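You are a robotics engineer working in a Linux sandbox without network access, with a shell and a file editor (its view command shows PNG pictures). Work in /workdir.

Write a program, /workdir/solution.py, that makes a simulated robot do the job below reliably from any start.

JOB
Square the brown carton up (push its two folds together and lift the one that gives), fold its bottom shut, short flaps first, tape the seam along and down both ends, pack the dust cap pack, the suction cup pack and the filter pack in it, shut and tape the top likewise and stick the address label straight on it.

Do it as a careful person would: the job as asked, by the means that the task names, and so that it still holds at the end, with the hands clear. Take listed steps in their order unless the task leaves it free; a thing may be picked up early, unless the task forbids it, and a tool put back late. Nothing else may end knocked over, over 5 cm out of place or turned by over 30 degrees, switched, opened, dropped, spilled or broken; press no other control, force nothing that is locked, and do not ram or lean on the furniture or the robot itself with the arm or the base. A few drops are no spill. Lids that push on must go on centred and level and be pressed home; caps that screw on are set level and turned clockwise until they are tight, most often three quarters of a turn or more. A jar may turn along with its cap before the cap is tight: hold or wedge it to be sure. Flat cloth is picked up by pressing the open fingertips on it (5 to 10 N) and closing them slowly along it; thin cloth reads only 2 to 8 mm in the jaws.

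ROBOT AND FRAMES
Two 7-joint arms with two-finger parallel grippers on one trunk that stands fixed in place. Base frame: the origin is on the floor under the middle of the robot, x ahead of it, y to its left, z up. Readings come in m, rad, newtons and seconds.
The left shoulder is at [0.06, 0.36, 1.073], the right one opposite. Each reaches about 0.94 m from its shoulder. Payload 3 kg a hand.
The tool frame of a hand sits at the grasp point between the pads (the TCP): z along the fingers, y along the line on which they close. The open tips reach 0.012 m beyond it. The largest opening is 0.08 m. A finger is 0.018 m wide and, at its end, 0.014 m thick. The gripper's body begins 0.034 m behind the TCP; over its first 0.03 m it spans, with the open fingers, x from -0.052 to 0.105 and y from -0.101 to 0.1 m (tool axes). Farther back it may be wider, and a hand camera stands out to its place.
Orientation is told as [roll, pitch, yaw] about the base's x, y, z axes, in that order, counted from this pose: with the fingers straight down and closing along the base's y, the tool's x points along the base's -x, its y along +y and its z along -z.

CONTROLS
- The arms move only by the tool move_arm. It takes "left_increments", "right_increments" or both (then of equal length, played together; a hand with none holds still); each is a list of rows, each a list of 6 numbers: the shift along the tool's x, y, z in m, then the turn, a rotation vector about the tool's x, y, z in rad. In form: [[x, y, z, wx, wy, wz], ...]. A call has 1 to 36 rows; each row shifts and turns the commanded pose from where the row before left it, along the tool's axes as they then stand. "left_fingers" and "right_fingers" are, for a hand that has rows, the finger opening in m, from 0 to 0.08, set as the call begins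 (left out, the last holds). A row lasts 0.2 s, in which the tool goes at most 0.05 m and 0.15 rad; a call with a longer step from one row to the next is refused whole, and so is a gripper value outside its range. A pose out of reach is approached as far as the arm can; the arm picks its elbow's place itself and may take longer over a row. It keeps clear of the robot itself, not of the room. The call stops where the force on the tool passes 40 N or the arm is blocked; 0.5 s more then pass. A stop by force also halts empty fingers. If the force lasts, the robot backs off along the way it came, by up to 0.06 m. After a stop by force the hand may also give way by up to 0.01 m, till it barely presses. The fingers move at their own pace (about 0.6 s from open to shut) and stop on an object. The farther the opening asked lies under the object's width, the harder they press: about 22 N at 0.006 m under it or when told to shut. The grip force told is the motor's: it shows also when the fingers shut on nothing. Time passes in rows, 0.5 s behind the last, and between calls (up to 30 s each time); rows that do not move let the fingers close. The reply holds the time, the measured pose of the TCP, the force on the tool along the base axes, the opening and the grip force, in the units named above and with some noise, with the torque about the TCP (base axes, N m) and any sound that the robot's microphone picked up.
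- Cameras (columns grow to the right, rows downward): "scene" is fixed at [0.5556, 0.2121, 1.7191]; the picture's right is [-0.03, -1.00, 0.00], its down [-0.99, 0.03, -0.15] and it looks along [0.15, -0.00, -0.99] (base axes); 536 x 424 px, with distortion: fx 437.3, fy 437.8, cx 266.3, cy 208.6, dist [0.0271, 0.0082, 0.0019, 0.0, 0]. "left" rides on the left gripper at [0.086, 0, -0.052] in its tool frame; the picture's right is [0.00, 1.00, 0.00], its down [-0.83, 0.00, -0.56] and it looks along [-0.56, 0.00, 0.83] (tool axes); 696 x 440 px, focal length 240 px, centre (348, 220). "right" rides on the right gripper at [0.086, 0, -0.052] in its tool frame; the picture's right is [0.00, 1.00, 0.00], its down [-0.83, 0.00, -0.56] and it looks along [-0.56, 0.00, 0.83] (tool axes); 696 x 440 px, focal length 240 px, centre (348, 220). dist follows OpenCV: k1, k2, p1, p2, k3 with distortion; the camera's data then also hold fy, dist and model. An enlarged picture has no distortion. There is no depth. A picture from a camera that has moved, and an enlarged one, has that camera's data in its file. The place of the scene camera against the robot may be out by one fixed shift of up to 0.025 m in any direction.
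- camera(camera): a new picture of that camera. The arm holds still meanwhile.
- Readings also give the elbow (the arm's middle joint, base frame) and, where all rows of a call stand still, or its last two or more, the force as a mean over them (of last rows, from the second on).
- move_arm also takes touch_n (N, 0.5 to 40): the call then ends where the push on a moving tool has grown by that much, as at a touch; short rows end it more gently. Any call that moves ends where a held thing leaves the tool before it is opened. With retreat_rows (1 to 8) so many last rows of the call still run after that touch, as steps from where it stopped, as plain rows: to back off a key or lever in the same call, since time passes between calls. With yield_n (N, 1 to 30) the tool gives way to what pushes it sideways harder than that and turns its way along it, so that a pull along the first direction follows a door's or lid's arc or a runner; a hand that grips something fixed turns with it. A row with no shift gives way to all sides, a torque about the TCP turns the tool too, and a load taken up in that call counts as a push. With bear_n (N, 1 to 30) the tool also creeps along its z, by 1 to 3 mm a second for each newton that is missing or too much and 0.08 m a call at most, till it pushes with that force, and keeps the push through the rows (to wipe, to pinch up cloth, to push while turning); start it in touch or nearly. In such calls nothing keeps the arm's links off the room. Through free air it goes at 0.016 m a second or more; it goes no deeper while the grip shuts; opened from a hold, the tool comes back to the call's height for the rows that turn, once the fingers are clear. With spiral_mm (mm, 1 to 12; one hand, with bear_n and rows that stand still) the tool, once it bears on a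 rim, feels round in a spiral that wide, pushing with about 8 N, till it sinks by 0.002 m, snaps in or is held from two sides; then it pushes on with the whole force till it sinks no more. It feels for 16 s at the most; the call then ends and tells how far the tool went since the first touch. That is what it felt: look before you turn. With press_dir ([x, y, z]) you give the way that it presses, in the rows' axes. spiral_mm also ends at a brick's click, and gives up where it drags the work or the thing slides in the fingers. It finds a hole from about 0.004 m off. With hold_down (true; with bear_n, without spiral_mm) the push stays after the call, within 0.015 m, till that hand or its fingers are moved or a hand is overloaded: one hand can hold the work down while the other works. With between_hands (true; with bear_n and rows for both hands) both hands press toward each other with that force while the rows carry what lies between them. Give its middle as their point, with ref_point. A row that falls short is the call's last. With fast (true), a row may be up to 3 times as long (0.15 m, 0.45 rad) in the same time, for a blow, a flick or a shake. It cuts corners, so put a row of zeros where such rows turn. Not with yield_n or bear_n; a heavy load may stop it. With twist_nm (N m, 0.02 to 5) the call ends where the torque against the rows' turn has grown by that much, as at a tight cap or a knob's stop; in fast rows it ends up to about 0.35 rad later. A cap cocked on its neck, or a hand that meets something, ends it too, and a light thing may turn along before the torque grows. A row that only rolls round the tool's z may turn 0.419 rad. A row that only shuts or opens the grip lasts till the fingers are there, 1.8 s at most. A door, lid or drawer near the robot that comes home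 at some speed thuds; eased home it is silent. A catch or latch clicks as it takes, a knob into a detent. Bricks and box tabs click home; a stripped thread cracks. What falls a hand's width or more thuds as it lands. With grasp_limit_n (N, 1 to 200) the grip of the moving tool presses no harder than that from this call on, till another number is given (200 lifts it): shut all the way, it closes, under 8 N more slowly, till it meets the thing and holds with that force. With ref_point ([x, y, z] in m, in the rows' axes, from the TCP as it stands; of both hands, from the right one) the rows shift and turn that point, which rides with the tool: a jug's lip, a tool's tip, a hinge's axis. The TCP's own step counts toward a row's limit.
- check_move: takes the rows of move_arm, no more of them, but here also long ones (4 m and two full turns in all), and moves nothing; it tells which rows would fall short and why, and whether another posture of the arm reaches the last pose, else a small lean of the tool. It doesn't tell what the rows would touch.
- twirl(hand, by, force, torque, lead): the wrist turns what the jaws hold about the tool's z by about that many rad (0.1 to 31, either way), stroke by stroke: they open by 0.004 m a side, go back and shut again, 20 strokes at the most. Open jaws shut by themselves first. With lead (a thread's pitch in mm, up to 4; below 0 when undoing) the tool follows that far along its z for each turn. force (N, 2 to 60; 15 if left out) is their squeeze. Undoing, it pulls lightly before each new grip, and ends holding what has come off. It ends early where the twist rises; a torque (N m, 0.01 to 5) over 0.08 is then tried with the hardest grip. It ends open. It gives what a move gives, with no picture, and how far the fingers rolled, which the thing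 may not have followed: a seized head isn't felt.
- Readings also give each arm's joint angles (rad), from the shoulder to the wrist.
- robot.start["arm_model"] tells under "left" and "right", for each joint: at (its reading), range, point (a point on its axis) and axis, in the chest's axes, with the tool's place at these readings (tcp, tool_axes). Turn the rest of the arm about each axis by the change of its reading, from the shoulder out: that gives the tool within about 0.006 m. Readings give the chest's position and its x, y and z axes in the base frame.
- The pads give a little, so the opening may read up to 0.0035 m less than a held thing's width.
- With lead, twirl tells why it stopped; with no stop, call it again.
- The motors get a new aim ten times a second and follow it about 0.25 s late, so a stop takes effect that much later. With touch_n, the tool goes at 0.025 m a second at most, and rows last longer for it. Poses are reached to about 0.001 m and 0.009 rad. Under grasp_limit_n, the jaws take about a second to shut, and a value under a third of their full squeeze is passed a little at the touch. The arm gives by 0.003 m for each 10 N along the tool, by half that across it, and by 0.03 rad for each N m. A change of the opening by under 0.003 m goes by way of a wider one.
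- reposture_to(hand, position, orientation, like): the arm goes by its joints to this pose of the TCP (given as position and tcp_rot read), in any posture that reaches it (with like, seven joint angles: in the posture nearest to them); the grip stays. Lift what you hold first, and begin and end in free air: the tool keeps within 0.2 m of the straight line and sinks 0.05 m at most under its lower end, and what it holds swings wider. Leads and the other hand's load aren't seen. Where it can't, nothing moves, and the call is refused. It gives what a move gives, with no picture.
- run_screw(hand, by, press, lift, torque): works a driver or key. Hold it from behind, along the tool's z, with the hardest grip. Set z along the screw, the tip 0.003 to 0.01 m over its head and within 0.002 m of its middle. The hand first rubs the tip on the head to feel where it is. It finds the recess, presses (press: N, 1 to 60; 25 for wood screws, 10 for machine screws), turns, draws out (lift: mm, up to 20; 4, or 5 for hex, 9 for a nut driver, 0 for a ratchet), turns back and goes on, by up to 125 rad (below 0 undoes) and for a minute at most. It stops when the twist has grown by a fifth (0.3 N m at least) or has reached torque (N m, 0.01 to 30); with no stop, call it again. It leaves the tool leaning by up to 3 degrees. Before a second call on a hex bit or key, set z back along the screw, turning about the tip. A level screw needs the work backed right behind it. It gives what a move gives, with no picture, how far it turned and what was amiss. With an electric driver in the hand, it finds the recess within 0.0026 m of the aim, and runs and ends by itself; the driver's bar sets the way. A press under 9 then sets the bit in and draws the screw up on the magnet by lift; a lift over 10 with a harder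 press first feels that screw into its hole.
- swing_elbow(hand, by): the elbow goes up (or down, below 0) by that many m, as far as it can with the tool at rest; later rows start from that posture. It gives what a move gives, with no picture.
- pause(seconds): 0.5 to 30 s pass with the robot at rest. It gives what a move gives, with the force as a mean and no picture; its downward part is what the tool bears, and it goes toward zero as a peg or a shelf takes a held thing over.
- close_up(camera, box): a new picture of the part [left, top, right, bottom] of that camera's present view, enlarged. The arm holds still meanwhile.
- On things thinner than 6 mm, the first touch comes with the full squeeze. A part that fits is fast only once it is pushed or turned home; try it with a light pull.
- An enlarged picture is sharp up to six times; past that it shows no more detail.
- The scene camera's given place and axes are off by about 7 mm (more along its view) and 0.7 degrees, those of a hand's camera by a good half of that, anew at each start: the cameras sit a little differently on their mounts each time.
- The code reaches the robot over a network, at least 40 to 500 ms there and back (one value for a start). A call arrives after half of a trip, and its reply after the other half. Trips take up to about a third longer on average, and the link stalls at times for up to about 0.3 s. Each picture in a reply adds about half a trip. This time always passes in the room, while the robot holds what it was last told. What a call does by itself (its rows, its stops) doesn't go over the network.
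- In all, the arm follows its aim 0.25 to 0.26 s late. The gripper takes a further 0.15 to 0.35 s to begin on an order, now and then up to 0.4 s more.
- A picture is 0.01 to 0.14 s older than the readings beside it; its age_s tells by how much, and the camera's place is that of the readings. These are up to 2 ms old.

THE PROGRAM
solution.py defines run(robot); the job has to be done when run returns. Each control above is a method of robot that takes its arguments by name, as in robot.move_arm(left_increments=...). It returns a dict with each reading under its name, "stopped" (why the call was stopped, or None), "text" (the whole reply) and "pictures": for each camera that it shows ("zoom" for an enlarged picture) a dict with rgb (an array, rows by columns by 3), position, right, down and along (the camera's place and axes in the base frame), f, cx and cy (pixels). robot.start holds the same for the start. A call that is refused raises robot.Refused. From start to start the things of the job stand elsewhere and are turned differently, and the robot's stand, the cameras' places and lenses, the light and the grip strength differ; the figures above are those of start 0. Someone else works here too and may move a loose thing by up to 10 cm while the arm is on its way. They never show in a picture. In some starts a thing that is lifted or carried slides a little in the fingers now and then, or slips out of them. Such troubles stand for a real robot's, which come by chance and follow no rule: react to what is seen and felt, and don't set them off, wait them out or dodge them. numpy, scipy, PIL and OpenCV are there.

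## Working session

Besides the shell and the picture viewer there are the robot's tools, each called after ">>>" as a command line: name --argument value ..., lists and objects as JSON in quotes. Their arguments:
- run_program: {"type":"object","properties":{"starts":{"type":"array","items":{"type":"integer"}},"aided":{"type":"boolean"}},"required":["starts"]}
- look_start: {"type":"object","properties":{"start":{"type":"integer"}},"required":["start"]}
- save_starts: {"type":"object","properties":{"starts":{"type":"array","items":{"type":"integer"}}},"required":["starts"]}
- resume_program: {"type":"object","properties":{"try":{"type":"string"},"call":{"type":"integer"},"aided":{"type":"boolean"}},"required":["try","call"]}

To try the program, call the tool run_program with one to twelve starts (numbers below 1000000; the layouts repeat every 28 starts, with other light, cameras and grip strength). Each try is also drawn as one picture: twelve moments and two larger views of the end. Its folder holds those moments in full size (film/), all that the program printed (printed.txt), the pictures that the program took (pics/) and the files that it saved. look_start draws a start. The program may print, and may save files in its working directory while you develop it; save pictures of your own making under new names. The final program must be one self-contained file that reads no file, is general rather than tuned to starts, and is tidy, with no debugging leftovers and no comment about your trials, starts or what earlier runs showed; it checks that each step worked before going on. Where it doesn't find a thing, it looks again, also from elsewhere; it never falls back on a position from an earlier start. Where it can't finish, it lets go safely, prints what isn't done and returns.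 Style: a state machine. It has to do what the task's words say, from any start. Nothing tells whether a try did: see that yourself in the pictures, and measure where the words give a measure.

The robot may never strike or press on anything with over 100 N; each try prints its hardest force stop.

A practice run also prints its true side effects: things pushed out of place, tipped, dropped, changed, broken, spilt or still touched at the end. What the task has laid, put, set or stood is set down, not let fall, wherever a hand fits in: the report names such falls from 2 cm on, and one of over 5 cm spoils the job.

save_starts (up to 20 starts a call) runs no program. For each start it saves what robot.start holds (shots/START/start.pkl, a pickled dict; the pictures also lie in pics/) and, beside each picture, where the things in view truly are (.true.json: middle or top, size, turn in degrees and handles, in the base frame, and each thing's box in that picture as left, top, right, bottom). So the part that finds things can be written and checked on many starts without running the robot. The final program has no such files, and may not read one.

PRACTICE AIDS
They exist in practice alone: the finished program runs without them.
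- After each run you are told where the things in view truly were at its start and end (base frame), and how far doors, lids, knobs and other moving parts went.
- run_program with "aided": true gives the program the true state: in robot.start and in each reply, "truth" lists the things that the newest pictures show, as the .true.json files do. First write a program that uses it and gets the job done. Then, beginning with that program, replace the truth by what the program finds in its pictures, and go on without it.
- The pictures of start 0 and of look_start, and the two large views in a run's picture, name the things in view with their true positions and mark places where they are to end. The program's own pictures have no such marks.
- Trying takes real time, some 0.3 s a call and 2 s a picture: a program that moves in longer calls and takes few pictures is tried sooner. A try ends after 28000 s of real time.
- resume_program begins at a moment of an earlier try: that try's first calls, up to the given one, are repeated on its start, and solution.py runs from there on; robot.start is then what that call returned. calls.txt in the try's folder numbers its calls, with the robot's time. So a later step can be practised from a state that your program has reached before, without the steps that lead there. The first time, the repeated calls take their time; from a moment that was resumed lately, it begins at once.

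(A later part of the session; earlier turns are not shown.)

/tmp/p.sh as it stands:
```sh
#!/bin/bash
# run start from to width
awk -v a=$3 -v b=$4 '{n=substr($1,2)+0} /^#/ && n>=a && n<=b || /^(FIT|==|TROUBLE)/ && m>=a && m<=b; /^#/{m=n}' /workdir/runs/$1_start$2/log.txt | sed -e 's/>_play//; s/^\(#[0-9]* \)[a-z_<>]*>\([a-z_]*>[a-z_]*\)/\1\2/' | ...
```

>>> run_program --starts '[5,31,34,38,39,41,42,43,44,45,47,48]' --aided true

```text
start 5: the program ran to its end; ended at 1388 s after 540 calls; force stops 0; side effects: none; picture: runs/087_start5/film.png
truly, at the start (base frame, m): dust cap pack middle [0.695, 0.039, 0.76], turned 131.0 degrees; brown carton inside top [0.7, 0.398, 0.818], turned -107.0 degrees; suction cup pack middle [0.91, 0.203, 0.758], turned 164.0 degrees; filter pack middle [0.803, -0.082, 0.756], turned 179.0 degrees; address label middle [0.898, 0.046, 0.815], turned -69.0 degrees; brown carton right wall middle [0.685, 0.208, 0.744], turned to 2.0 degrees (shut 90.0, open 0.0); brown carton right bottom flap middle [0.606, 0.233, 0.744], turned to -0.0 degrees (shut 90.0, open 0.0); brown carton right top flap middle [0.763, 0.184, 0.744], turned to -0.0 degrees (shut 90.0, open 0.0); brown carton back wall middle [0.695, 0.242, 0.751], turned to 178.0 degrees (shut 90.0, open 0.0); brown carton back bottom flap middle [0.613, 0.268, 0.751], turned to 0.0 degrees (shut 90.0, open 0.0); brown carton back top flap middle [0.778, 0.216, 0.751], turned to 0.0 degrees (shut 90.0, open 0.0); brown carton front bottom flap middle [0.658, 0.411, 0.742], turned to 0.0 degrees (shut 90.0, open 0.0); brown carton left bottom flap middle [0.672, 0.443, 0.748], turned to 0.0 degrees (shut 90.0, open 0.0); label feeder middle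 [0.922, 0.055, 0.777], turned -69.0 degrees
truly, at the end (base frame, m): brown carton middle [0.63, 0.223, 0.79], turned 32.0 degrees; address label middle [0.683, 0.128, 0.84], turned -59.0 degrees
truly, parts that move: brown carton right wall turns from 90 (shut) to 0 (open) degrees: 2 at the start, 2 to 91.2 on the way, 87.6 at the end; brown carton right bottom flap turns from 90 (shut) to 0 (open) degrees: -0 at the start, -0 to 126.9 on the way, 89.7 at the end; brown carton right top flap turns from 90 (shut) to 0 (open) degrees: -0 at the start, -0 to 124.2 on the way, 89.9 at the end; brown carton back wall turns from 90 (shut) to 0 (open) degrees: 178 at the start, 49.2 to 178 on the way, 92.4 at the end; brown carton back bottom flap turns from 90 (shut) to 0 (open) degrees: 0 at the start, 0 to 90.3 on the way, 90 at the end; brown carton back top flap turns from 90 (shut) to 0 (open) degrees: 0 at the start, -0.9 to 90.3 on the way, 90.2 at the end; brown carton front bottom flap turns from 90 (shut) to 0 (open) degrees: 0 at the start, 0 to 90.3 on the way, 90 at the end; brown carton left bottom flap turns from 90 (shut) to 0 (open) degrees: 0 at the start, 0 to 114 on the way, 89.7 at the end
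; done; 5; calls; 540; ##########################; #20 align_carton: stopped in row 5 (left hand): the held thing left

start 31: the program ran to its end; ended at 1260 s after 475 calls; force stops 0; side effects: none; picture: runs/087_start31/film.png
truly, at the start (base frame, m): brown carton middle [0.754, 0.36, 0.742], turned -91.0 degrees; dust cap pack middle [0.608, 0.06, 0.76], turned -164.0 degrees; brown carton inside top [0.712, 0.36, 0.818], turned -91.0 degrees; suction cup pack middle [0.726, 0.033, 0.758], turned -123.0 degrees; filter pack middle [0.616, -0.065, 0.756], turned -125.0 degrees; address label middle [0.833, -0.049, 0.815], turned -90.0 degrees; brown carton left bottom flap middle [0.672, 0.396, 0.748], turned to 0.0 degrees (shut 90.0, open 0.0); brown carton front bottom flap middle [0.667, 0.361, 0.742], turned to 0.0 degrees (shut 90.0, open 0.0); brown carton back bottom flap middle [0.665, 0.211, 0.751], turned to 0.0 degrees (shut 90.0, open 0.0); brown carton right bottom flap middle [0.669, 0.176, 0.744], turned to -0.0 degrees (shut 90.0, open 0.0); brown carton left wall middle [0.754, 0.395, 0.748], turned to 2.0 degrees (shut 90.0, open 0.0)
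truly, at the end (base frame, m): brown carton middle [0.583, 0.261, 0.79], turned 32.0 degrees; address label middle [0.634, 0.165, 0.84], turned -56.0 degrees; red tape gun middle [0.735, 0.669, 0.769], turned 5.0 degrees; brown carton front top flap middle [0.604, 0.228, 0.838], turned to 90.2 degrees (shut 90.0, open 0.0)
truly, parts that move: brown carton left bottom flap turns from 90 (shut) to 0 (open) degrees: 0 at the start, 0 to 127.8 on the way, 89.7 at the end; brown carton front bottom flap turns from 90 (shut) to 0 (open) degrees: 0 at the start, 0 to 90.3 on the way, 90 at the end; brown carton back bottom flap turns from 90 (shut) to 0 (open) degrees: 0 at the start, 0 to 90.3 on the way, 90 at the end; brown carton right bottom flap turns from 90 (shut) to 0 (open) degrees: -0 at the start, -0 to 113.8 on the way, 89.7 at the end; brown carton left wall turns from 90 (shut) to 0 (open) degrees: 2 at the start, 2 to 130.3 on the way, 88.9 at the end; brown carton right wall turns from 90 (shut) to 0 (open) degrees: 2 at the start, 2 to 130.3 on the way, 88.9 at the end; brown carton back wall turns from 90 (shut) to 0 (open) degrees: 178 at the start, 49.7 to 178 on the way, 91.1 at the end; brown carton left top flap turns from 90 (shut) to 0 (open) degrees: 0 at the start, 0 to 116.4 on the way, 89.9 at the end
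; done; 5; calls; 475; ##########################

start 34: the program ran to its end; ended at 1300 s after 484 calls; force stops 0; side effects: none; picture: runs/087_start34/film.png
truly, at the start (base frame, m): dust cap pack middle [0.804, -0.121, 0.76], turned 115.0 degrees; brown carton inside top [0.607, 0.323, 0.818], turned -89.0 degrees; suction cup pack middle [0.892, 0.175, 0.758], turned -130.0 degrees; filter pack middle [0.685, 0.004, 0.756], turned 23.0 degrees; address label middle [0.863, 0.02, 0.815], turned -84.0 degrees; brown carton left bottom flap middle [0.567, 0.357, 0.748], turned to 0.0 degrees (shut 90.0, open 0.0); brown carton front bottom flap middle [0.563, 0.322, 0.742], turned to 0.0 degrees (shut 90.0, open 0.0); brown carton left wall middle [0.649, 0.358, 0.748], turned to 2.0 degrees (shut 90.0, open 0.0); brown carton left top flap middle [0.731, 0.36, 0.748], turned to 0.0 degrees (shut 90.0, open 0.0); brown carton back bottom flap middle [0.565, 0.172, 0.751], turned to 0.0 degrees (shut 90.0, open 0.0); brown carton front top flap middle [0.736, 0.325, 0.742], turned to 0.0 degrees (shut 90.0, open 0.0); brown carton back wall middle [0.652, 0.173, 0.751], turned to 178.0 degrees (shut 90.0, open 0.0); brown carton right bottom flap middle [0.57, 0.137, 0.744], turned to -0.0 degrees (shut 90.0, open 0.0); red tape gun middle [0.754, 0.618, 0.769], turned -12.0 degrees; brown carton right wall middle [0.652, 0.138, 0.744], turned to 2.0 degrees (shut 90.0, open 0.0)
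truly, at the end (base frame, m): brown carton middle [0.589, 0.267, 0.79], turned 31.0 degrees; address label middle [0.638, 0.173, 0.84], turned -58.0 degrees; red tape gun middle [0.753, 0.618, 0.769], turned -12.0 degrees; brown carton front top flap middle [0.609, 0.234, 0.838], turned to 90.1 degrees (shut 90.0, open 0.0)
truly, parts that move: brown carton left bottom flap turns from 90 (shut) to 0 (open) degrees: 0 at the start, 0 to 123.7 on the way, 89.7 at the end; brown carton front bottom flap turns from 90 (shut) to 0 (open) degrees: 0 at the start, 0 to 90.3 on the way, 90 at the end; brown carton left wall turns from 90 (shut) to 0 (open) degrees: 2 at the start, 2 to 131.6 on the way, 88.1 at the end; brown carton left top flap turns from 90 (shut) to 0 (open) degrees: 0 at the start, 0 to 122.6 on the way, 89.9 at the end; brown carton back bottom flap turns from 90 (shut) to 0 (open) degrees: 0 at the start, 0 to 90.3 on the way, 90 at the end; brown carton front top flap turns from 90 (shut) to 0 (open) degrees: 0 at the start, -81.7 to 90.3 on the way, 90.1 at the end; brown carton back wall turns from 90 (shut) to 0 (open) degrees: 178 at the start, 48.4 to 178 on the way, 91.9 at the end; brown carton right bottom flap turns from 90 (shut) to 0 (open) degrees: -0 at the start, -0 to 117.2 on the way, 89.7 at the end
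; done; 5; calls; 484; ##########################

start 38: the program ran to its end; ended at 1325 s after 483 calls; force stops 0; side effects: none; picture: runs/087_start38/film.png
truly, at the start (base frame, m): dust cap pack middle [0.645, 0.002, 0.76], turned -34.0 degrees; brown carton inside top [0.602, 0.356, 0.818], turned -89.0 degrees; suction cup pack middle [0.82, -0.082, 0.758], turned 80.0 degrees; filter pack middle [0.662, -0.128, 0.756], turned 153.0 degrees; address label middle [0.866, 0.04, 0.815], turned -85.0 degrees; brown carton front bottom flap middle [0.558, 0.356, 0.742], turned to 0.0 degrees (shut 90.0, open 0.0); brown carton left bottom flap middle [0.561, 0.391, 0.748], turned to 0.0 degrees (shut 90.0, open 0.0); brown carton back bottom flap middle [0.56, 0.206, 0.751], turned to 0.0 degrees (shut 90.0, open 0.0); brown carton left wall middle [0.644, 0.392, 0.748], turned to 2.0 degrees (shut 90.0, open 0.0); brown carton back wall middle [0.646, 0.207, 0.751], turned to 178.0 degrees (shut 90.0, open 0.0); brown carton right wall middle [0.647, 0.172, 0.744], turned to 2.0 degrees (shut 90.0, open 0.0); brown carton left top flap middle [0.726, 0.393, 0.748], turned to 0.0 degrees (shut 90.0, open 0.0); brown carton front top flap middle [0.73, 0.358, 0.742], turned to 0.0 degrees (shut 90.0, open 0.0); brown carton back top flap middle [0.732, 0.208, 0.751], turned to 0.0 degrees (shut 90.0, open 0.0); brown carton right top flap middle [0.729, 0.173, 0.744], turned to -0.0 degrees (shut 90.0, open 0.0)
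truly, at the end (base frame, m): brown carton middle [0.585, 0.257, 0.79], turned 32.0 degrees; address label middle [0.633, 0.161, 0.84], turned -57.0 degrees; red tape gun middle [0.724, 0.647, 0.769], turned -2.0 degrees; brown carton front top flap middle [0.605, 0.225, 0.838], turned to 90.2 degrees (shut 90.0, open 0.0)
truly, parts that move: brown carton front bottom flap turns from 90 (shut) to 0 (open) degrees: 0 at the start, 0 to 90.3 on the way, 90 at the end; brown carton left bottom flap turns from 90 (shut) to 0 (open) degrees: 0 at the start, 0 to 124.6 on the way, 89.7 at the end; brown carton back bottom flap turns from 90 (shut) to 0 (open) degrees: 0 at the start, 0 to 90.3 on the way, 90 at the end; brown carton left wall turns from 90 (shut) to 0 (open) degrees: 2 at the start, 2 to 131.5 on the way, 89.4 at the end; brown carton back wall turns from 90 (shut) to 0 (open) degrees: 178 at the start, 48.5 to 178 on the way, 90.6 at the end; brown carton right wall turns from 90 (shut) to 0 (open) degrees: 2 at the start, 2 to 131.5 on the way, 89.4 at the end; brown carton left top flap turns from 90 (shut) to 0 (open) degrees: 0 at the start, 0 to 116.7 on the way, 90 at the end; brown carton front top flap turns from 90 (shut) to 0 (open) degrees: 0 at the start, -80.7 to 90.3 on the way, 90.2 at the end
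; done; 5; calls; 483; ##########################; #263 pack: the dust cap pack is not in the hand

start 39: the program ran to its end; ended at 1174 s after 474 calls; force stops 0; side effects: none; picture: runs/087_start39/film.png
truly, at the start (base frame, m): dust cap pack middle [0.787, -0.147, 0.76], turned -137.0 degrees; brown carton inside top [0.737, 0.419, 0.818], turned -122.0 degrees; suction cup pack middle [0.691, 0.051, 0.758], turned -174.0 degrees; filter pack middle [0.602, -0.146, 0.756], turned 42.0 degrees; address label middle [0.855, -0.005, 0.815], turned -90.0 degrees; brown carton back bottom flap middle [0.62, 0.315, 0.751], turned to 0.0 degrees (shut 90.0, open 0.0); brown carton right bottom flap middle [0.605, 0.283, 0.744], turned to -0.0 degrees (shut 90.0, open 0.0); brown carton back wall middle [0.693, 0.269, 0.751], turned to 178.0 degrees (shut 90.0, open 0.0); label feeder middle [0.881, -0.005, 0.777], turned -90.0 degrees; brown carton front bottom flap middle [0.699, 0.442, 0.742], turned to 0.0 degrees (shut 90.0, open 0.0); brown carton right wall middle [0.675, 0.239, 0.744], turned to 2.0 degrees (shut 90.0, open 0.0); brown carton left bottom flap middle [0.721, 0.47, 0.748], turned to 0.0 degrees (shut 90.0, open 0.0); brown carton left wall middle [0.791, 0.427, 0.748], turned to 2.0 degrees (shut 90.0, open 0.0); brown carton back top flap middle [0.767, 0.224, 0.751], turned to 0.0 degrees (shut 90.0, open 0.0); brown carton right top flap middle [0.745, 0.196, 0.744], turned to -0.0 degrees (shut 90.0, open 0.0); brown carton front top flap middle [0.846, 0.351, 0.742], turned to 0.0 degrees (shut 90.0, open 0.0)
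truly, at the end (base frame, m): brown carton middle [0.582, 0.263, 0.79], turned 32.0 degrees; address label middle [0.632, 0.171, 0.84], turned -58.0 degrees; red tape gun middle [0.733, 0.622, 0.769], turned -11.0 degrees; brown carton front top flap middle [0.603, 0.231, 0.838], turned to 90.1 degrees (shut 90.0, open 0.0)
truly, parts that move: brown carton back bottom flap turns from 90 (shut) to 0 (open) degrees: 0 at the start, -0.9 to 90.3 on the way, 90 at the end; brown carton right bottom flap turns from 90 (shut) to 0 (open) degrees: -0 at the start, -0 to 111.7 on the way, 89.7 at the end; brown carton back wall turns from 90 (shut) to 0 (open) degrees: 178 at the start, 46.4 to 178 on the way, 92.4 at the end; brown carton front bottom flap turns from 90 (shut) to 0 (open) degrees: 0 at the start, -0.4 to 90.3 on the way, 90 at the end; brown carton right wall turns from 90 (shut) to 0 (open) degrees: 2 at the start, 2 to 133.6 on the way, 87.6 at the end; brown carton left bottom flap turns from 90 (shut) to 0 (open) degrees: 0 at the start, 0 to 126.9 on the way, 89.7 at the end; brown carton left wall turns from 90 (shut) to 0 (open) degrees: 2 at the start, 2 to 133.6 on the way, 87.6 at the end; brown carton back top flap turns from 90 (shut) to 0 (open) degrees: 0 at the start, -0.5 to 90.3 on the way, 90.3 at the end
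; done; 5; calls; 474; ##########################

start 41: the program ran to its end; ended at 1150 s after 462 calls; force stops 0; side effects: none; picture: runs/087_start41/film.png
truly, at the start (base frame, m): dust cap pack middle [0.628, 0.002, 0.76], turned -165.0 degrees; brown carton inside top [0.696, 0.362, 0.818], turned -98.0 degrees; suction cup pack middle [0.733, 0.04, 0.758], turned -101.0 degrees; filter pack middle [0.676, -0.101, 0.756], turned 52.0 degrees; address label middle [0.866, 0.0, 0.815], turned -97.0 degrees; brown carton left bottom flap middle [0.661, 0.402, 0.748], turned to 0.0 degrees (shut 90.0, open 0.0); brown carton front bottom flap middle [0.652, 0.368, 0.742], turned to 0.0 degrees (shut 90.0, open 0.0); brown carton back bottom flap middle [0.631, 0.22, 0.751], turned to 0.0 degrees (shut 90.0, open 0.0); brown carton left wall middle [0.743, 0.391, 0.748], turned to 2.0 degrees (shut 90.0, open 0.0); brown carton right bottom flap middle [0.63, 0.184, 0.744], turned to -0.0 degrees (shut 90.0, open 0.0); red tape gun middle [0.728, 0.599, 0.769], turned 0.0 degrees
truly, at the end (base frame, m): brown carton middle [0.583, 0.258, 0.79], turned 33.0 degrees; address label middle [0.635, 0.165, 0.84], turned -57.0 degrees; red tape gun middle [0.73, 0.599, 0.769], turned 0.0 degrees; brown carton front top flap middle [0.604, 0.226, 0.838], turned to 90.2 degrees (shut 90.0, open 0.0)
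truly, parts that move: brown carton left bottom flap turns from 90 (shut) to 0 (open) degrees: 0 at the start, 0 to 115.3 on the way, 89.7 at the end; brown carton front bottom flap turns from 90 (shut) to 0 (open) degrees: 0 at the start, 0 to 90.3 on the way, 90 at the end; brown carton back bottom flap turns from 90 (shut) to 0 (open) degrees: 0 at the start, 0 to 90.3 on the way, 90 at the end; brown carton left wall turns from 90 (shut) to 0 (open) degrees: 2 at the start, 2 to 130.4 on the way, 87.4 at the end; brown carton right bottom flap turns from 90 (shut) to 0 (open) degrees: -0 at the start, -0 to 121.3 on the way, 89.7 at the end; brown carton right wall turns from 90 (shut) to 0 (open) degrees: 2 at the start, 2 to 130.4 on the way, 87.4 at the end; brown carton back wall turns from 90 (shut) to 0 (open) degrees: 178 at the start, 49.6 to 178 on the way, 92.6 at the end; brown carton left top flap turns from 90 (shut) to 0 (open) degrees: 0 at the start, 0 to 114.2 on the way, 89.9 at the end
; done; 5; calls; 462; ##########################

start 42: the program ran to its end; ended at 1240 s after 483 calls; force stops 0; side effects: none; picture: runs/087_start42/film.png
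truly, at the start (base frame, m): dust cap pack middle [0.61, -0.114, 0.76], turned 82.0 degrees; brown carton inside top [0.604, 0.367, 0.818], turned -90.0 degrees; suction cup pack middle [0.69, 0.046, 0.758], turned -116.0 degrees; filter pack middle [0.74, -0.109, 0.756], turned -84.0 degrees; address label middle [0.881, -0.023, 0.815], turned -114.0 degrees; brown carton left bottom flap middle [0.564, 0.402, 0.748], turned to 0.0 degrees (shut 90.0, open 0.0); brown carton front bottom flap middle [0.56, 0.367, 0.742], turned to 0.0 degrees (shut 90.0, open 0.0); brown carton left wall middle [0.646, 0.402, 0.748], turned to 2.0 degrees (shut 90.0, open 0.0); brown carton back bottom flap middle [0.56, 0.217, 0.751], turned to 0.0 degrees (shut 90.0, open 0.0); brown carton right bottom flap middle [0.564, 0.182, 0.744], turned to -0.0 degrees (shut 90.0, open 0.0); brown carton back wall middle [0.646, 0.217, 0.751], turned to 178.0 degrees (shut 90.0, open 0.0); brown carton left top flap middle [0.729, 0.402, 0.748], turned to 0.0 degrees (shut 90.0, open 0.0); brown carton right wall middle [0.646, 0.182, 0.744], turned to 2.0 degrees (shut 90.0, open 0.0); brown carton front top flap middle [0.733, 0.367, 0.742], turned to 0.0 degrees (shut 90.0, open 0.0); brown carton back top flap middle [0.733, 0.217, 0.751], turned to 0.0 degrees (shut 90.0, open 0.0); brown carton right top flap middle [0.729, 0.182, 0.744], turned to -0.0 degrees (shut 90.0, open 0.0)
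truly, at the end (base frame, m): brown carton middle [0.58, 0.26, 0.79], turned 33.0 degrees; address label middle [0.633, 0.167, 0.84], turned -57.0 degrees; red tape gun middle [0.746, 0.67, 0.769], turned -26.0 degrees; brown carton front top flap middle [0.601, 0.228, 0.838], turned to 90.2 degrees (shut 90.0, open 0.0)
truly, parts that move: brown carton left bottom flap turns from 90 (shut) to 0 (open) degrees: 0 at the start, 0 to 125.5 on the way, 89.7 at the end; brown carton front bottom flap turns from 90 (shut) to 0 (open) degrees: 0 at the start, 0 to 90.3 on the way, 90 at the end; brown carton left wall turns from 90 (shut) to 0 (open) degrees: 2 at the start, 2 to 132.3 on the way, 88.6 at the end; brown carton back bottom flap turns from 90 (shut) to 0 (open) degrees: 0 at the start, 0 to 90.3 on the way, 90 at the end; brown carton right bottom flap turns from 90 (shut) to 0 (open) degrees: -0 at the start, -0 to 112.6 on the way, 89.7 at the end; brown carton back wall turns from 90 (shut) to 0 (open) degrees: 178 at the start, 47.7 to 178 on the way, 91.4 at the end; brown carton left top flap turns from 90 (shut) to 0 (open) degrees: 0 at the start, 0 to 114.2 on the way, 90 at the end; brown carton right wall turns from 90 (shut) to 0 (open) degrees: 2 at the start, 2 to 91.6 on the way, 88.6 at the end
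; done; 5; calls; 483; ##########################; #33 clear_packs: the suction cup pack is not in the hand

start 43: the program ran to its end; ended at 1506 s after 621 calls; force stops 1, the hardest at 40 N; side effects: spares carton back top is still touched; spares carton front top is still touched; picture: runs/087_start43/film.png
truly, at the start (base frame, m): dust cap pack middle [0.624, 0.045, 0.76], turned 63.0 degrees; brown carton inside top [0.678, 0.38, 0.818], turned -90.0 degrees; suction cup pack middle [0.772, 0.07, 0.758], turned -77.0 degrees; filter pack middle [0.597, -0.084, 0.756], turned 128.0 degrees; address label middle [0.855, -0.005, 0.815], turned -90.0 degrees; brown carton left bottom flap middle [0.638, 0.415, 0.748], turned to 0.0 degrees (shut 90.0, open 0.0); brown carton front bottom flap middle [0.634, 0.38, 0.742], turned to 0.0 degrees (shut 90.0, open 0.0); brown carton right bottom flap middle [0.638, 0.195, 0.744], turned to -0.0 degrees (shut 90.0, open 0.0); brown carton back bottom flap middle [0.634, 0.23, 0.751], turned to 0.0 degrees (shut 90.0, open 0.0); brown carton right wall middle [0.72, 0.195, 0.744], turned to 2.0 degrees (shut 90.0, open 0.0); label feeder middle [0.881, -0.005, 0.777], turned -90.0 degrees; brown carton back wall middle [0.72, 0.23, 0.751], turned to 178.0 degrees (shut 90.0, open 0.0); brown carton left wall middle [0.72, 0.415, 0.748], turned to 2.0 degrees (shut 90.0, open 0.0); brown carton back top flap middle [0.806, 0.23, 0.751], turned to 0.0 degrees (shut 90.0, open 0.0)
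truly, at the end (base frame, m): brown carton middle [0.571, 0.247, 0.79], turned 35.0 degrees; dust cap pack middle [0.68, 0.223, 0.767], turned -54.0 degrees; brown carton inside top [0.615, 0.185, 0.748], turned 35.0 degrees; suction cup pack middle [0.614, 0.19, 0.761], turned 125.0 degrees; filter pack middle [0.611, 0.19, 0.795], turned 126.0 degrees; address label middle [0.855, -0.005, 0.815], turned -90.0 degrees; brown carton right top flap middle [0.679, 0.228, 0.834], turned to 90.0 degrees (shut 90.0, open 0.0); brown carton back top flap middle [0.642, 0.156, 0.838], turned to 90.3 degrees (shut 90.0, open 0.0); brown carton front top flap middle [0.593, 0.216, 0.838], turned to 90.3 degrees (shut 90.0, open 0.0); brown carton right wall middle [0.709, 0.251, 0.79], turned to 87.6 degrees (shut 90.0, open 0.0); brown carton back wall middle [0.664, 0.125, 0.79], turned to 92.4 degrees (shut 90.0, open 0.0); brown carton right bottom flap middle [0.679, 0.228, 0.745], turned to 89.7 degrees (shut 90.0, open 0.0); brown carton left top flap middle [0.556, 0.145, 0.834], turned to 90.0 degrees (shut 90.0, open 0.0); brown carton back bottom flap middle [0.642, 0.156, 0.742], turned to 90.0 degrees (shut 90.0, open 0.0); brown carton left wall middle [0.526, 0.122, 0.79], turned to 87.6 degrees (shut 90.0, open 0.0); label feeder middle [0.881, -0.005, 0.777], turned -90.0 degrees
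truly, parts that move: brown carton left bottom flap turns from 90 (shut) to 0 (open) degrees: 0 at the start, 0 to 116.4 on the way, 89.7 at the end; brown carton front bottom flap turns from 90 (shut) to 0 (open) degrees: 0 at the start, 0 to 90.3 on the way, 90 at the end; brown carton right bottom flap turns from 90 (shut) to 0 (open) degrees: -0 at the start, -0 to 123.4 on the way, 89.7 at the end; brown carton back bottom flap turns from 90 (shut) to 0 (open) degrees: 0 at the start, 0 to 90.3 on the way, 90 at the end; brown carton right wall turns from 90 (shut) to 0 (open) degrees: 2 at the start, 2 to 91.2 on the way, 87.6 at the end; brown carton back wall turns from 90 (shut) to 0 (open) degrees: 178 at the start, 45 to 178 on the way, 92.4 at the end; brown carton left wall turns from 90 (shut) to 0 (open) degrees: 2 at the start, 2 to 135 on the way, 87.6 at the end; brown carton back top flap turns from 90 (shut) to 0 (open) degrees: 0 at the start, -1.7 to 90.3 on the way, 90.3 at the end
; done; 3; calls; 621; ######################.#########.; #20 align_carton: stopped in row 5 (left hand): the held thing left ; #220 return_gun: stopped in row 1 (left hand): the held thing left ; #326 pack: stopped in row 9 (left hand): the held thing left ; #427 tape: the roller does not meet the near wall; #488 fetch_gun: something is in the way of the fingers; #505 fetch_gun: the tape gun has slipped in the fingers; #525 fetch_gun: something is in the way of the fingers; #565 tape: the roller does not meet the near wall

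start 44: the program ran to its end; ended at 1288 s after 520 calls; force stops 0; side effects: none; picture: runs/087_start44/film.png
truly, at the start (base frame, m): dust cap pack middle [0.708, -0.02, 0.76], turned -30.0 degrees; brown carton inside top [0.742, 0.341, 0.818], turned -128.0 degrees; suction cup pack middle [0.85, -0.11, 0.758], turned 35.0 degrees; filter pack middle [0.634, -0.13, 0.756], turned 29.0 degrees; address label middle [0.851, 0.021, 0.815], turned -89.0 degrees; brown carton back bottom flap middle [0.615, 0.249, 0.751], turned to 0.0 degrees (shut 90.0, open 0.0); brown carton front bottom flap middle [0.707, 0.368, 0.742], turned to 0.0 degrees (shut 90.0, open 0.0); brown carton left bottom flap middle [0.732, 0.393, 0.748], turned to 0.0 degrees (shut 90.0, open 0.0); brown carton right bottom flap middle [0.597, 0.219, 0.744], turned to -0.0 degrees (shut 90.0, open 0.0); brown carton back wall middle [0.684, 0.196, 0.751], turned to 178.0 degrees (shut 90.0, open 0.0); brown carton left wall middle [0.797, 0.343, 0.748], turned to 2.0 degrees (shut 90.0, open 0.0); brown carton right wall middle [0.662, 0.168, 0.744], turned to 2.0 degrees (shut 90.0, open 0.0); brown carton right top flap middle [0.728, 0.118, 0.744], turned to -0.0 degrees (shut 90.0, open 0.0)
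truly, at the end (base frame, m): brown carton middle [0.582, 0.263, 0.79], turned 31.0 degrees; address label middle [0.628, 0.17, 0.84], turned -57.0 degrees; red tape gun middle [0.754, 0.663, 0.769], turned -26.0 degrees; brown carton front top flap middle [0.602, 0.23, 0.838], turned to 90.2 degrees (shut 90.0, open 0.0)
truly, parts that move: brown carton back bottom flap turns from 90 (shut) to 0 (open) degrees: 0 at the start, 0 to 90.3 on the way, 90 at the end; brown carton front bottom flap turns from 90 (shut) to 0 (open) degrees: 0 at the start, 0 to 90.3 on the way, 90 at the end; brown carton left bottom flap turns from 90 (shut) to 0 (open) degrees: 0 at the start, 0 to 116.3 on the way, 89.7 at the end; brown carton right bottom flap turns from 90 (shut) to 0 (open) degrees: -0 at the start, -0 to 120.7 on the way, 89.7 at the end; brown carton back wall turns from 90 (shut) to 0 (open) degrees: 178 at the start, 46.4 to 178 on the way, 90.5 at the end; brown carton left wall turns from 90 (shut) to 0 (open) degrees: 2 at the start, 2 to 133.6 on the way, 89.5 at the end; brown carton right wall turns from 90 (shut) to 0 (open) degrees: 2 at the start, 2 to 133.6 on the way, 89.5 at the end; brown carton right top flap turns from 90 (shut) to 0 (open) degrees: -0 at the start, -0 to 117.1 on the way, 89.9 at the end
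; done; 5; calls; 520; ##########################; #322 pack: the suction cup pack is not in the hand

start 45: the program ran to its end; ended at 1231 s after 504 calls; force stops 1, the hardest at 40 N; side effects: none; picture: runs/087_start45/film.png
truly, at the start (base frame, m): dust cap pack middle [0.608, -0.052, 0.76], turned -105.0 degrees; brown carton inside top [0.584, 0.424, 0.818], turned -84.0 degrees; suction cup pack middle [0.682, 0.111, 0.758], turned 93.0 degrees; filter pack middle [0.699, -0.192, 0.756], turned 141.0 degrees; address label middle [0.851, -0.009, 0.815], turned -65.0 degrees; brown carton right bottom flap middle [0.565, 0.236, 0.744], turned to -0.0 degrees (shut 90.0, open 0.0); brown carton right wall middle [0.647, 0.244, 0.744], turned to 2.0 degrees (shut 90.0, open 0.0); brown carton back bottom flap middle [0.557, 0.27, 0.751], turned to 0.0 degrees (shut 90.0, open 0.0); brown carton front bottom flap middle [0.54, 0.419, 0.742], turned to 0.0 degrees (shut 90.0, open 0.0); brown carton left bottom flap middle [0.54, 0.454, 0.748], turned to 0.0 degrees (shut 90.0, open 0.0); brown carton back wall middle [0.643, 0.28, 0.751], turned to 178.0 degrees (shut 90.0, open 0.0); label feeder middle [0.875, 0.002, 0.777], turned -65.0 degrees; brown carton right top flap middle [0.728, 0.254, 0.744], turned to -0.0 degrees (shut 90.0, open 0.0); brown carton back top flap middle [0.728, 0.289, 0.751], turned to 0.0 degrees (shut 90.0, open 0.0); brown carton left wall middle [0.622, 0.463, 0.748], turned to 2.0 degrees (shut 90.0, open 0.0)
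truly, at the end (base frame, m): brown carton middle [0.586, 0.265, 0.79], turned 32.0 degrees; address label middle [0.63, 0.172, 0.84], turned -57.0 degrees; red tape gun middle [0.724, 0.639, 0.769], turned 0.0 degrees; brown carton front top flap middle [0.607, 0.232, 0.838], turned to 90.2 degrees (shut 90.0, open 0.0); brown carton right top flap middle [0.688, 0.239, 0.834], turned to 90.0 degrees (shut 90.0, open 0.0)
truly, parts that move: brown carton right bottom flap turns from 90 (shut) to 0 (open) degrees: -0 at the start, -0 to 119.8 on the way, 89.7 at the end; brown carton right wall turns from 90 (shut) to 0 (open) degrees: 2 at the start, 2 to 134.4 on the way, 90.7 at the end; brown carton back bottom flap turns from 90 (shut) to 0 (open) degrees: 0 at the start, 0 to 90.3 on the way, 90 at the end; brown carton front bottom flap turns from 90 (shut) to 0 (open) degrees: 0 at the start, 0 to 90.3 on the way, 90 at the end; brown carton left bottom flap turns from 90 (shut) to 0 (open) degrees: 0 at the start, 0 to 120.2 on the way, 89.7 at the end; brown carton back wall turns from 90 (shut) to 0 (open) degrees: 178 at the start, 45.6 to 178 on the way, 89.3 at the end; brown carton right top flap turns from 90 (shut) to 0 (open) degrees: -0 at the start, -0 to 121.4 on the way, 90 at the end; brown carton back top flap turns from 90 (shut) to 0 (open) degrees: 0 at the start, -2.3 to 90.3 on the way, 90.3 at the end
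; done; 5; calls; 504; ##########################; #447 take_label_off: stopped in row 1 (right hand): the force on the to

start 47: the program ran to its end; ended at 1323 s after 486 calls; force stops 0; side effects: none; picture: runs/087_start47/film.png
truly, at the start (base frame, m): brown carton middle [0.745, 0.331, 0.742], turned -100.0 degrees; dust cap pack middle [0.658, -0.007, 0.76], turned -98.0 degrees; brown carton inside top [0.703, 0.338, 0.818], turned -100.0 degrees; suction cup pack middle [0.623, -0.124, 0.758], turned -103.0 degrees; filter pack middle [0.76, -0.028, 0.756], turned -103.0 degrees; address label middle [0.885, -0.027, 0.815], turned -97.0 degrees; brown carton right bottom flap middle [0.631, 0.163, 0.744], turned to -0.0 degrees (shut 90.0, open 0.0); brown carton right wall middle [0.712, 0.148, 0.744], turned to 2.0 degrees (shut 90.0, open 0.0); brown carton front bottom flap middle [0.66, 0.346, 0.742], turned to 0.0 degrees (shut 90.0, open 0.0); brown carton left bottom flap middle [0.67, 0.38, 0.748], turned to 0.0 degrees (shut 90.0, open 0.0); brown carton back bottom flap middle [0.634, 0.198, 0.751], turned to 0.0 degrees (shut 90.0, open 0.0); brown carton back wall middle [0.719, 0.183, 0.751], turned to 178.0 degrees (shut 90.0, open 0.0); brown carton right top flap middle [0.794, 0.134, 0.744], turned to -0.0 degrees (shut 90.0, open 0.0); label feeder middle [0.911, -0.03, 0.777], turned -97.0 degrees
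truly, at the end (base frame, m): brown carton middle [0.586, 0.259, 0.79], turned 30.0 degrees; address label middle [0.634, 0.161, 0.84], turned -59.0 degrees; red tape gun middle [0.746, 0.648, 0.769], turned -22.0 degrees; brown carton front top flap middle [0.605, 0.226, 0.838], turned to 90.1 degrees (shut 90.0, open 0.0)
truly, parts that move: brown carton right bottom flap turns from 90 (shut) to 0 (open) degrees: -0 at the start, -0 to 127.9 on the way, 89.7 at the end; brown carton right wall turns from 90 (shut) to 0 (open) degrees: 2 at the start, 2 to 135 on the way, 87.7 at the end; brown carton front bottom flap turns from 90 (shut) to 0 (open) degrees: 0 at the start, 0 to 90.3 on the way, 90 at the end; brown carton left bottom flap turns from 90 (shut) to 0 (open) degrees: 0 at the start, 0 to 113.6 on the way, 89.7 at the end; brown carton back bottom flap turns from 90 (shut) to 0 (open) degrees: 0 at the start, 0 to 90.3 on the way, 90 at the end; brown carton back wall turns from 90 (shut) to 0 (open) degrees: 178 at the start, 45 to 178 on the way, 92.3 at the end; brown carton right top flap turns from 90 (shut) to 0 (open) degrees: -0 at the start, -0 to 114.6 on the way, 89.9 at the end; brown carton left wall turns from 90 (shut) to 0 (open) degrees: 2 at the start, 2 to 135 on the way, 87.7 at the end
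; done; 5; calls; 486; ##########################

start 48: the program ran to its end; ended at 1469 s after 573 calls; force stops 0; side effects: none; picture: runs/087_start48/film.png
truly, at the start (base frame, m): dust cap pack middle [0.563, 0.02, 0.76], turned -89.0 degrees; brown carton inside top [0.715, 0.388, 0.818], turned -103.0 degrees; suction cup pack middle [0.667, -0.102, 0.758], turned 172.0 degrees; filter pack middle [0.668, -0.005, 0.756], turned 79.0 degrees; address label middle [0.841, -0.066, 0.815], turned -100.0 degrees; label feeder middle [0.866, -0.071, 0.777], turned -100.0 degrees; brown carton back bottom flap middle [0.638, 0.251, 0.751], turned to 0.0 degrees (shut 90.0, open 0.0); brown carton front bottom flap middle [0.671, 0.398, 0.742], turned to 0.0 degrees (shut 90.0, open 0.0); brown carton left bottom flap middle [0.683, 0.431, 0.748], turned to 0.0 degrees (shut 90.0, open 0.0); brown carton right bottom flap middle [0.635, 0.216, 0.744], turned to -0.0 degrees (shut 90.0, open 0.0); brown carton back wall middle [0.723, 0.232, 0.751], turned to 178.0 degrees (shut 90.0, open 0.0); brown carton left wall middle [0.763, 0.413, 0.748], turned to 2.0 degrees (shut 90.0, open 0.0); brown carton right wall middle [0.715, 0.198, 0.744], turned to 2.0 degrees (shut 90.0, open 0.0); brown carton right top flap middle [0.795, 0.18, 0.744], turned to -0.0 degrees (shut 90.0, open 0.0)
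truly, at the end (base frame, m): brown carton middle [0.586, 0.265, 0.79], turned 31.0 degrees; address label middle [0.634, 0.166, 0.84], turned -59.0 degrees; red tape gun middle [0.721, 0.615, 0.769], turned -2.0 degrees; brown carton front top flap middle [0.605, 0.232, 0.838], turned to 90.1 degrees (shut 90.0, open 0.0)
truly, parts that move: brown carton back bottom flap turns from 90 (shut) to 0 (open) degrees: 0 at the start, 0 to 90.3 on the way, 90 at the end; brown carton front bottom flap turns from 90 (shut) to 0 (open) degrees: 0 at the start, 0 to 90.3 on the way, 90 at the end; brown carton left bottom flap turns from 90 (shut) to 0 (open) degrees: 0 at the start, 0 to 117.6 on the way, 89.7 at the end; brown carton right bottom flap turns from 90 (shut) to 0 (open) degrees: -0 at the start, -0 to 128.4 on the way, 89.7 at the end; brown carton back wall turns from 90 (shut) to 0 (open) degrees: 178 at the start, 45.8 to 178 on the way, 91.6 at the end; brown carton left wall turns from 90 (shut) to 0 (open) degrees: 2 at the start, 2 to 134.2 on the way, 88.4 at the end; brown carton right wall turns from 90 (shut) to 0 (open) degrees: 2 at the start, 2 to 134.2 on the way, 88.4 at the end; brown carton right top flap turns from 90 (shut) to 0 (open) degrees: -0 at the start, -0 to 117.4 on the way, 89.9 at the end
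; done; 5; calls; 573; ############.##########################
```

```bash
cd /workdir; ls runs | tail -15; /tmp/p.sh 087 43 168 245 185 | grep -v -E "ease|camera" | sed 's/ R(4[0-9] .*g[45][0-9].[0-9]//'
```

```text
084_start46
084_start5
084_start8
087_start31
087_start34
087_start38
087_start39
087_start41
087_start42
087_start43
087_start44
087_start45
087_start47
087_start48
087_start5
#168 fold_left>shut_left_flap L(51 150 178) F(-1.3 -0.0 -0.2) g30.1 {bbf=90 btf=-2 fbf=90 ftf=7 lbf=90 lw=88 rbf=90}
== #168 fetch_gun t=420 real=611
#169 fetch_gun bear_=13
#170 look_at>travel L(0 120 212) F(0.1 -0.2 0.0) g79.8
FIT #171 carton_in  1 [0.627 0.198] 32.2 [0.3] cpu 1.2 guess [ 0.  6. -0.] shut 0.174 skew 2.7 err [-1.9  0.5  0. ]
#172 look>travel L(276 310 137) F(-0.1 -0.2 1.0) g79.8
#173 look>reposture reposture_to
FIT #174 gun_in  1 [0.733 0.622] -10.7 [0.65] cpu 0.6 guess [0. 2. 1.] err [-1.1 -0.2 -0.7]
#175 fetch_gun>grip_gun L(276 314 -47) F(0.3 -0.2 0.6) g42.0
#176 fetch_gun>grip_gun touch=8 L(276 312 -89) F(0.1 -0.2 0.4) g42.0
#177 grip_gun>grip L(276 312 -90) F(0.0 0.5 0.2) g21.8
#178 fetch_gun>raise_gun L(372 156 -66) F(0.2 0.6 0.2) g21.8 T0.26
#179 fetch_gun>raise_gun L(160 293 219) F(0.1 0.5 -0.1) g21.8 T0.18 {bbf=90 fbf=90 ftf=7 lbf=90 lw=87 rbf=90}
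#180 fetch_gun>raise_gun L(0 252 109) F(1.0 -0.1 0.8) g21.8 T-0.05
FIT #181 handle_in [-2.3  0.   1.5] -11.7  true [-1.7 -2.2  0.7] -12.3
== #181 tape t=454 real=672
#182 tape>lay_tape L(-148 -1 5) F(-0.4 -0.1 0.3) g21.8 T0.10
#183 tape>lay_tape L(-130 2 4) F(-0.4 0.3 0.8) g21.8 T0.10
#184 lay_tape>roll bear_=6 L(-125 -1 1) F(-4.9 0.0 0.5) g21.8 T0.72 heard: rip {bbf=90 fbf=90 ftf=7 lbf=90 lw=88 rbf=90}
#185 lay_tape>roll bear_=6 L(-125 0 45) F(-5.7 -0.2 0.2) g21.8 T0.77 heard: rip, rip
#186 round_edge>roll bear_=6 L(-124 0 50) F(-5.9 0.6 2.1) g21.8 T0.60
#187 round_edge>roll bear_=6 L(-120 0 55) F(-5.0 0.3 2.8) g21.8 T0.34 heard: rip
#188 round_edge>roll bear_=6 L(-116 -1 60) F(-4.7 0.4 4.0) g21.8 T0.08
#189 round_edge>roll bear_=6.19 L(-107 2 62) F(-0.3 -0.2 5.0) g21.8 T-0.57
#190 round_edge>roll bear_=2.73 L(-107 0 61) F(0.2 -0.0 6.8) g22.0 T-0.61
#191 lay_tape>roll bear_=7.5 L(-95 -2 62) F(-0.5 -0.3 9.5) g22.0 T-0.41
#192 lay_tape>move_right_hand_aside L(-94 -1 62) F(-0.4 -0.5 7.5) g22.0 T-0.45
#193 lay_tape>move_right_hand_aside L(-94 -1 62) F(0.1 -0.1 8.9) g22.0 T-0.46
#194 lay_tape>move_right_hand_aside
#195 lay_tape>move_right_hand_aside bear_=14 L(-95 -1 62) F(0.1 -0.5 7.4) g22.0 T-0.39
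#196 lay_tape>roll bear_=7.5 L(-33 0 63) F(-0.5 -0.5 11.3) g21.8 T0.04 heard: rip, rip, rip
#197 lay_tape>roll bear_=7.5 L(39 1 63) F(-1.2 -0.3 9.2) g21.8 T0.37 heard: rip, rip, rip, rip
#198 lay_tape>roll bear_=7.5 L(74 1 63) F(-1.6 1.2 7.7) g21.8 T0.60 heard: rip, rip
#199 lay_tape>roll bear_=7.5 L(102 1 63) F(-0.0 -0.6 6.8) g21.8 T0.57 heard: rip, rip
#200 round_edge>roll bear_=7.5 L(106 0 63) F(-0.5 0.2 7.2) g21.8 T0.61
#201 round_edge>roll bear_=7.13 L(109 0 63) F(-0.0 -0.3 8.2) g21.8 T0.62
#202 round_edge>roll bear_=6.95 L(112 0 63) F(-0.6 -0.3 8.6) g21.8 T0.80
#203 round_edge>roll bear_=7.14 L(123 0 57) F(3.9 -0.0 6.9) g21.8 T-0.56
#204 round_edge>roll bear_=5.6 L(123 1 56) F(5.6 0.1 2.1) g21.8 T-0.54
#205 round_edge>roll bear_=5.25 L(123 1 56) F(7.3 0.5 5.6) g21.8 T-0.02
#206 round_edge>roll bear_=5.37 L(124 -1 55) F(4.0 0.5 5.9) g21.8 T0.26
#207 round_edge>roll bear_=5.48 L(128 0 45) F(4.0 -0.2 1.4) g21.8 T-0.60 heard: rip
#208 round_edge>roll bear_=5.23 L(128 0 40) F(6.1 0.1 -0.4) g21.8 T-0.89
#209 lay_tape>roll bear_=5.2 L(128 0 5) F(5.2 -0.1 0.7) g21.8 T-0.56 heard: rip, rip
#210 cut>roll bear_=4 L(127 -1 7) F(2.3 -0.3 0.2) g21.8 T-0.63
#211 cut>roll bear_=4 L(127 0 4) F(1.8 -0.1 0.6) g21.8 T-0.61
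#212 cut>roll bear_=4 L(127 1 5) F(2.0 0.1 0.8) g21.8 T-0.52 heard: snap
#213 lay_tape>leave L(148 -1 7) F(-0.7 0.4 0.6) g21.8 T-0.25
#214 lay_tape>leave L(50 221 132) F(-0.0 -1.2 0.2) g21.8 T-0.06
#215 tape>lay_tape L(52 222 132) F(-0.2 0.2 0.4) g21.8 T-0.10
#216 tape>lay_tape L(52 222 132) F(0.4 -0.8 1.0) g21.8 T-0.10 R(-43 -117 198) F(0.7 -0.9 0.2) g50.3
== #216 return_gun t=550 real=848
#217 return_gun>put_gun_down L(387 171 136) F(0.5 -0.5 -0.7) g21.8 T0.27
#218 return_gun>put_gun_down L(384 166 126) F(0.7 0.5 3.9) g0.0 T-0.01 heard: thud
FIT #219 handle_in None None  true [-26.5 -95.1 215.4] -16.1
#220 return_gun>put_gun_down L(385 166 127) F(-0.1 0.3 3.6) g0.0 T0.05 STOP stopped in row 1 (left hand): the held thing left the tool; the comman
TROUBLE #220 return_gun stopped in row 1 (left hand): the held thing left the tool; the commanded pose is now the measured one
#221 recover>let_go pause
#222 recover>let_go L(280 309 174) F(0.9 0.0 0.5) g12.2
#223 withdraw>travel R(-468 -411 238) F(-0.1 -0.1 0.4) g50.3 {bbf=90 fbf=90 lbf=90 lw=88 rbf=90}
#226 withdraw>travel L(102 364 238) F(0.2 -0.1 0.1) g12.2
== #228 check_tape t=574 real=880
#229 look_at>travel L(1 120 211) F(-0.4 -0.2 -1.4) g80.2 R(-25 -121 208) F(-0.6 -0.2 -0.1) g79.9
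FIT #231 carton_in  2 [0.628 0.196] 33.1 [0.18] cpu 2.6 guess [ 2. -2.  1.] open 0.247 skew 1.7 err [-1.1  0.2  0.5]
FIT #231 carton_in  2 [0.628 0.196] 32.1 [0.28] cpu 2.4 guess [ 2. -2. -0.] ajar 0.174 skew 1.7 err [-1.4  0.  -0.6]
FIT #231 carton_in  2 [0.629 0.196] 32.6 [0.24] cpu 2.3 guess [ 2. -2.  0.] shut 0.174 skew 1.4 err [-0.6  0.7  0. ]
#232 look_at>travel L(-1 121 211) F(0.2 -0.4 0.8) g80.2 R(-20 -122 211) F(0.3 0.1 0.3) g79.9
#235 withdraw>travel R(-468 -408 237) F(0.4 0.0 -1.1) g79.9
#236 missing_tape>travel L(-132 0 110) F(-0.6 -0.1 0.6) g80.2
#238 missing_tape>travel L(131 4 111) F(0.8 0.2 1.0) g80.2
== #239 turn_on_end t=603 real=930
#240 look_at>travel L(1 118 209) F(-0.3 0.2 0.3) g80.2 R(-21 -123 209) F(-0.4 0.0 -0.3) g79.9
FIT #242 carton_in  2 [0.629 0.196] 32.3 [0.25] cpu 2.7 guess [1. 1. 0.] shut 0.174 skew 1.7 err [-0.5  0.8 -0.3]
#243 bring>carry L(-30 112 2) F(-0.2 -0.2 0.8) g39.9 R(-28 -109 1) F(0.1 -1.0 0.8) g39.9
#244 bring>carry L(-32 97 2) F(-0.1 0.1 -0.4) g39.9 R(-30 -97 2) F(0.6 0.1 0.1) g39.9
#245 bring>carry bear_=7 L(-31 93 2) F(-0.4 5.9 1.0) g39.9 R(-30 -94 2) F(0.1 -5.7 -0.2) g39.9
```

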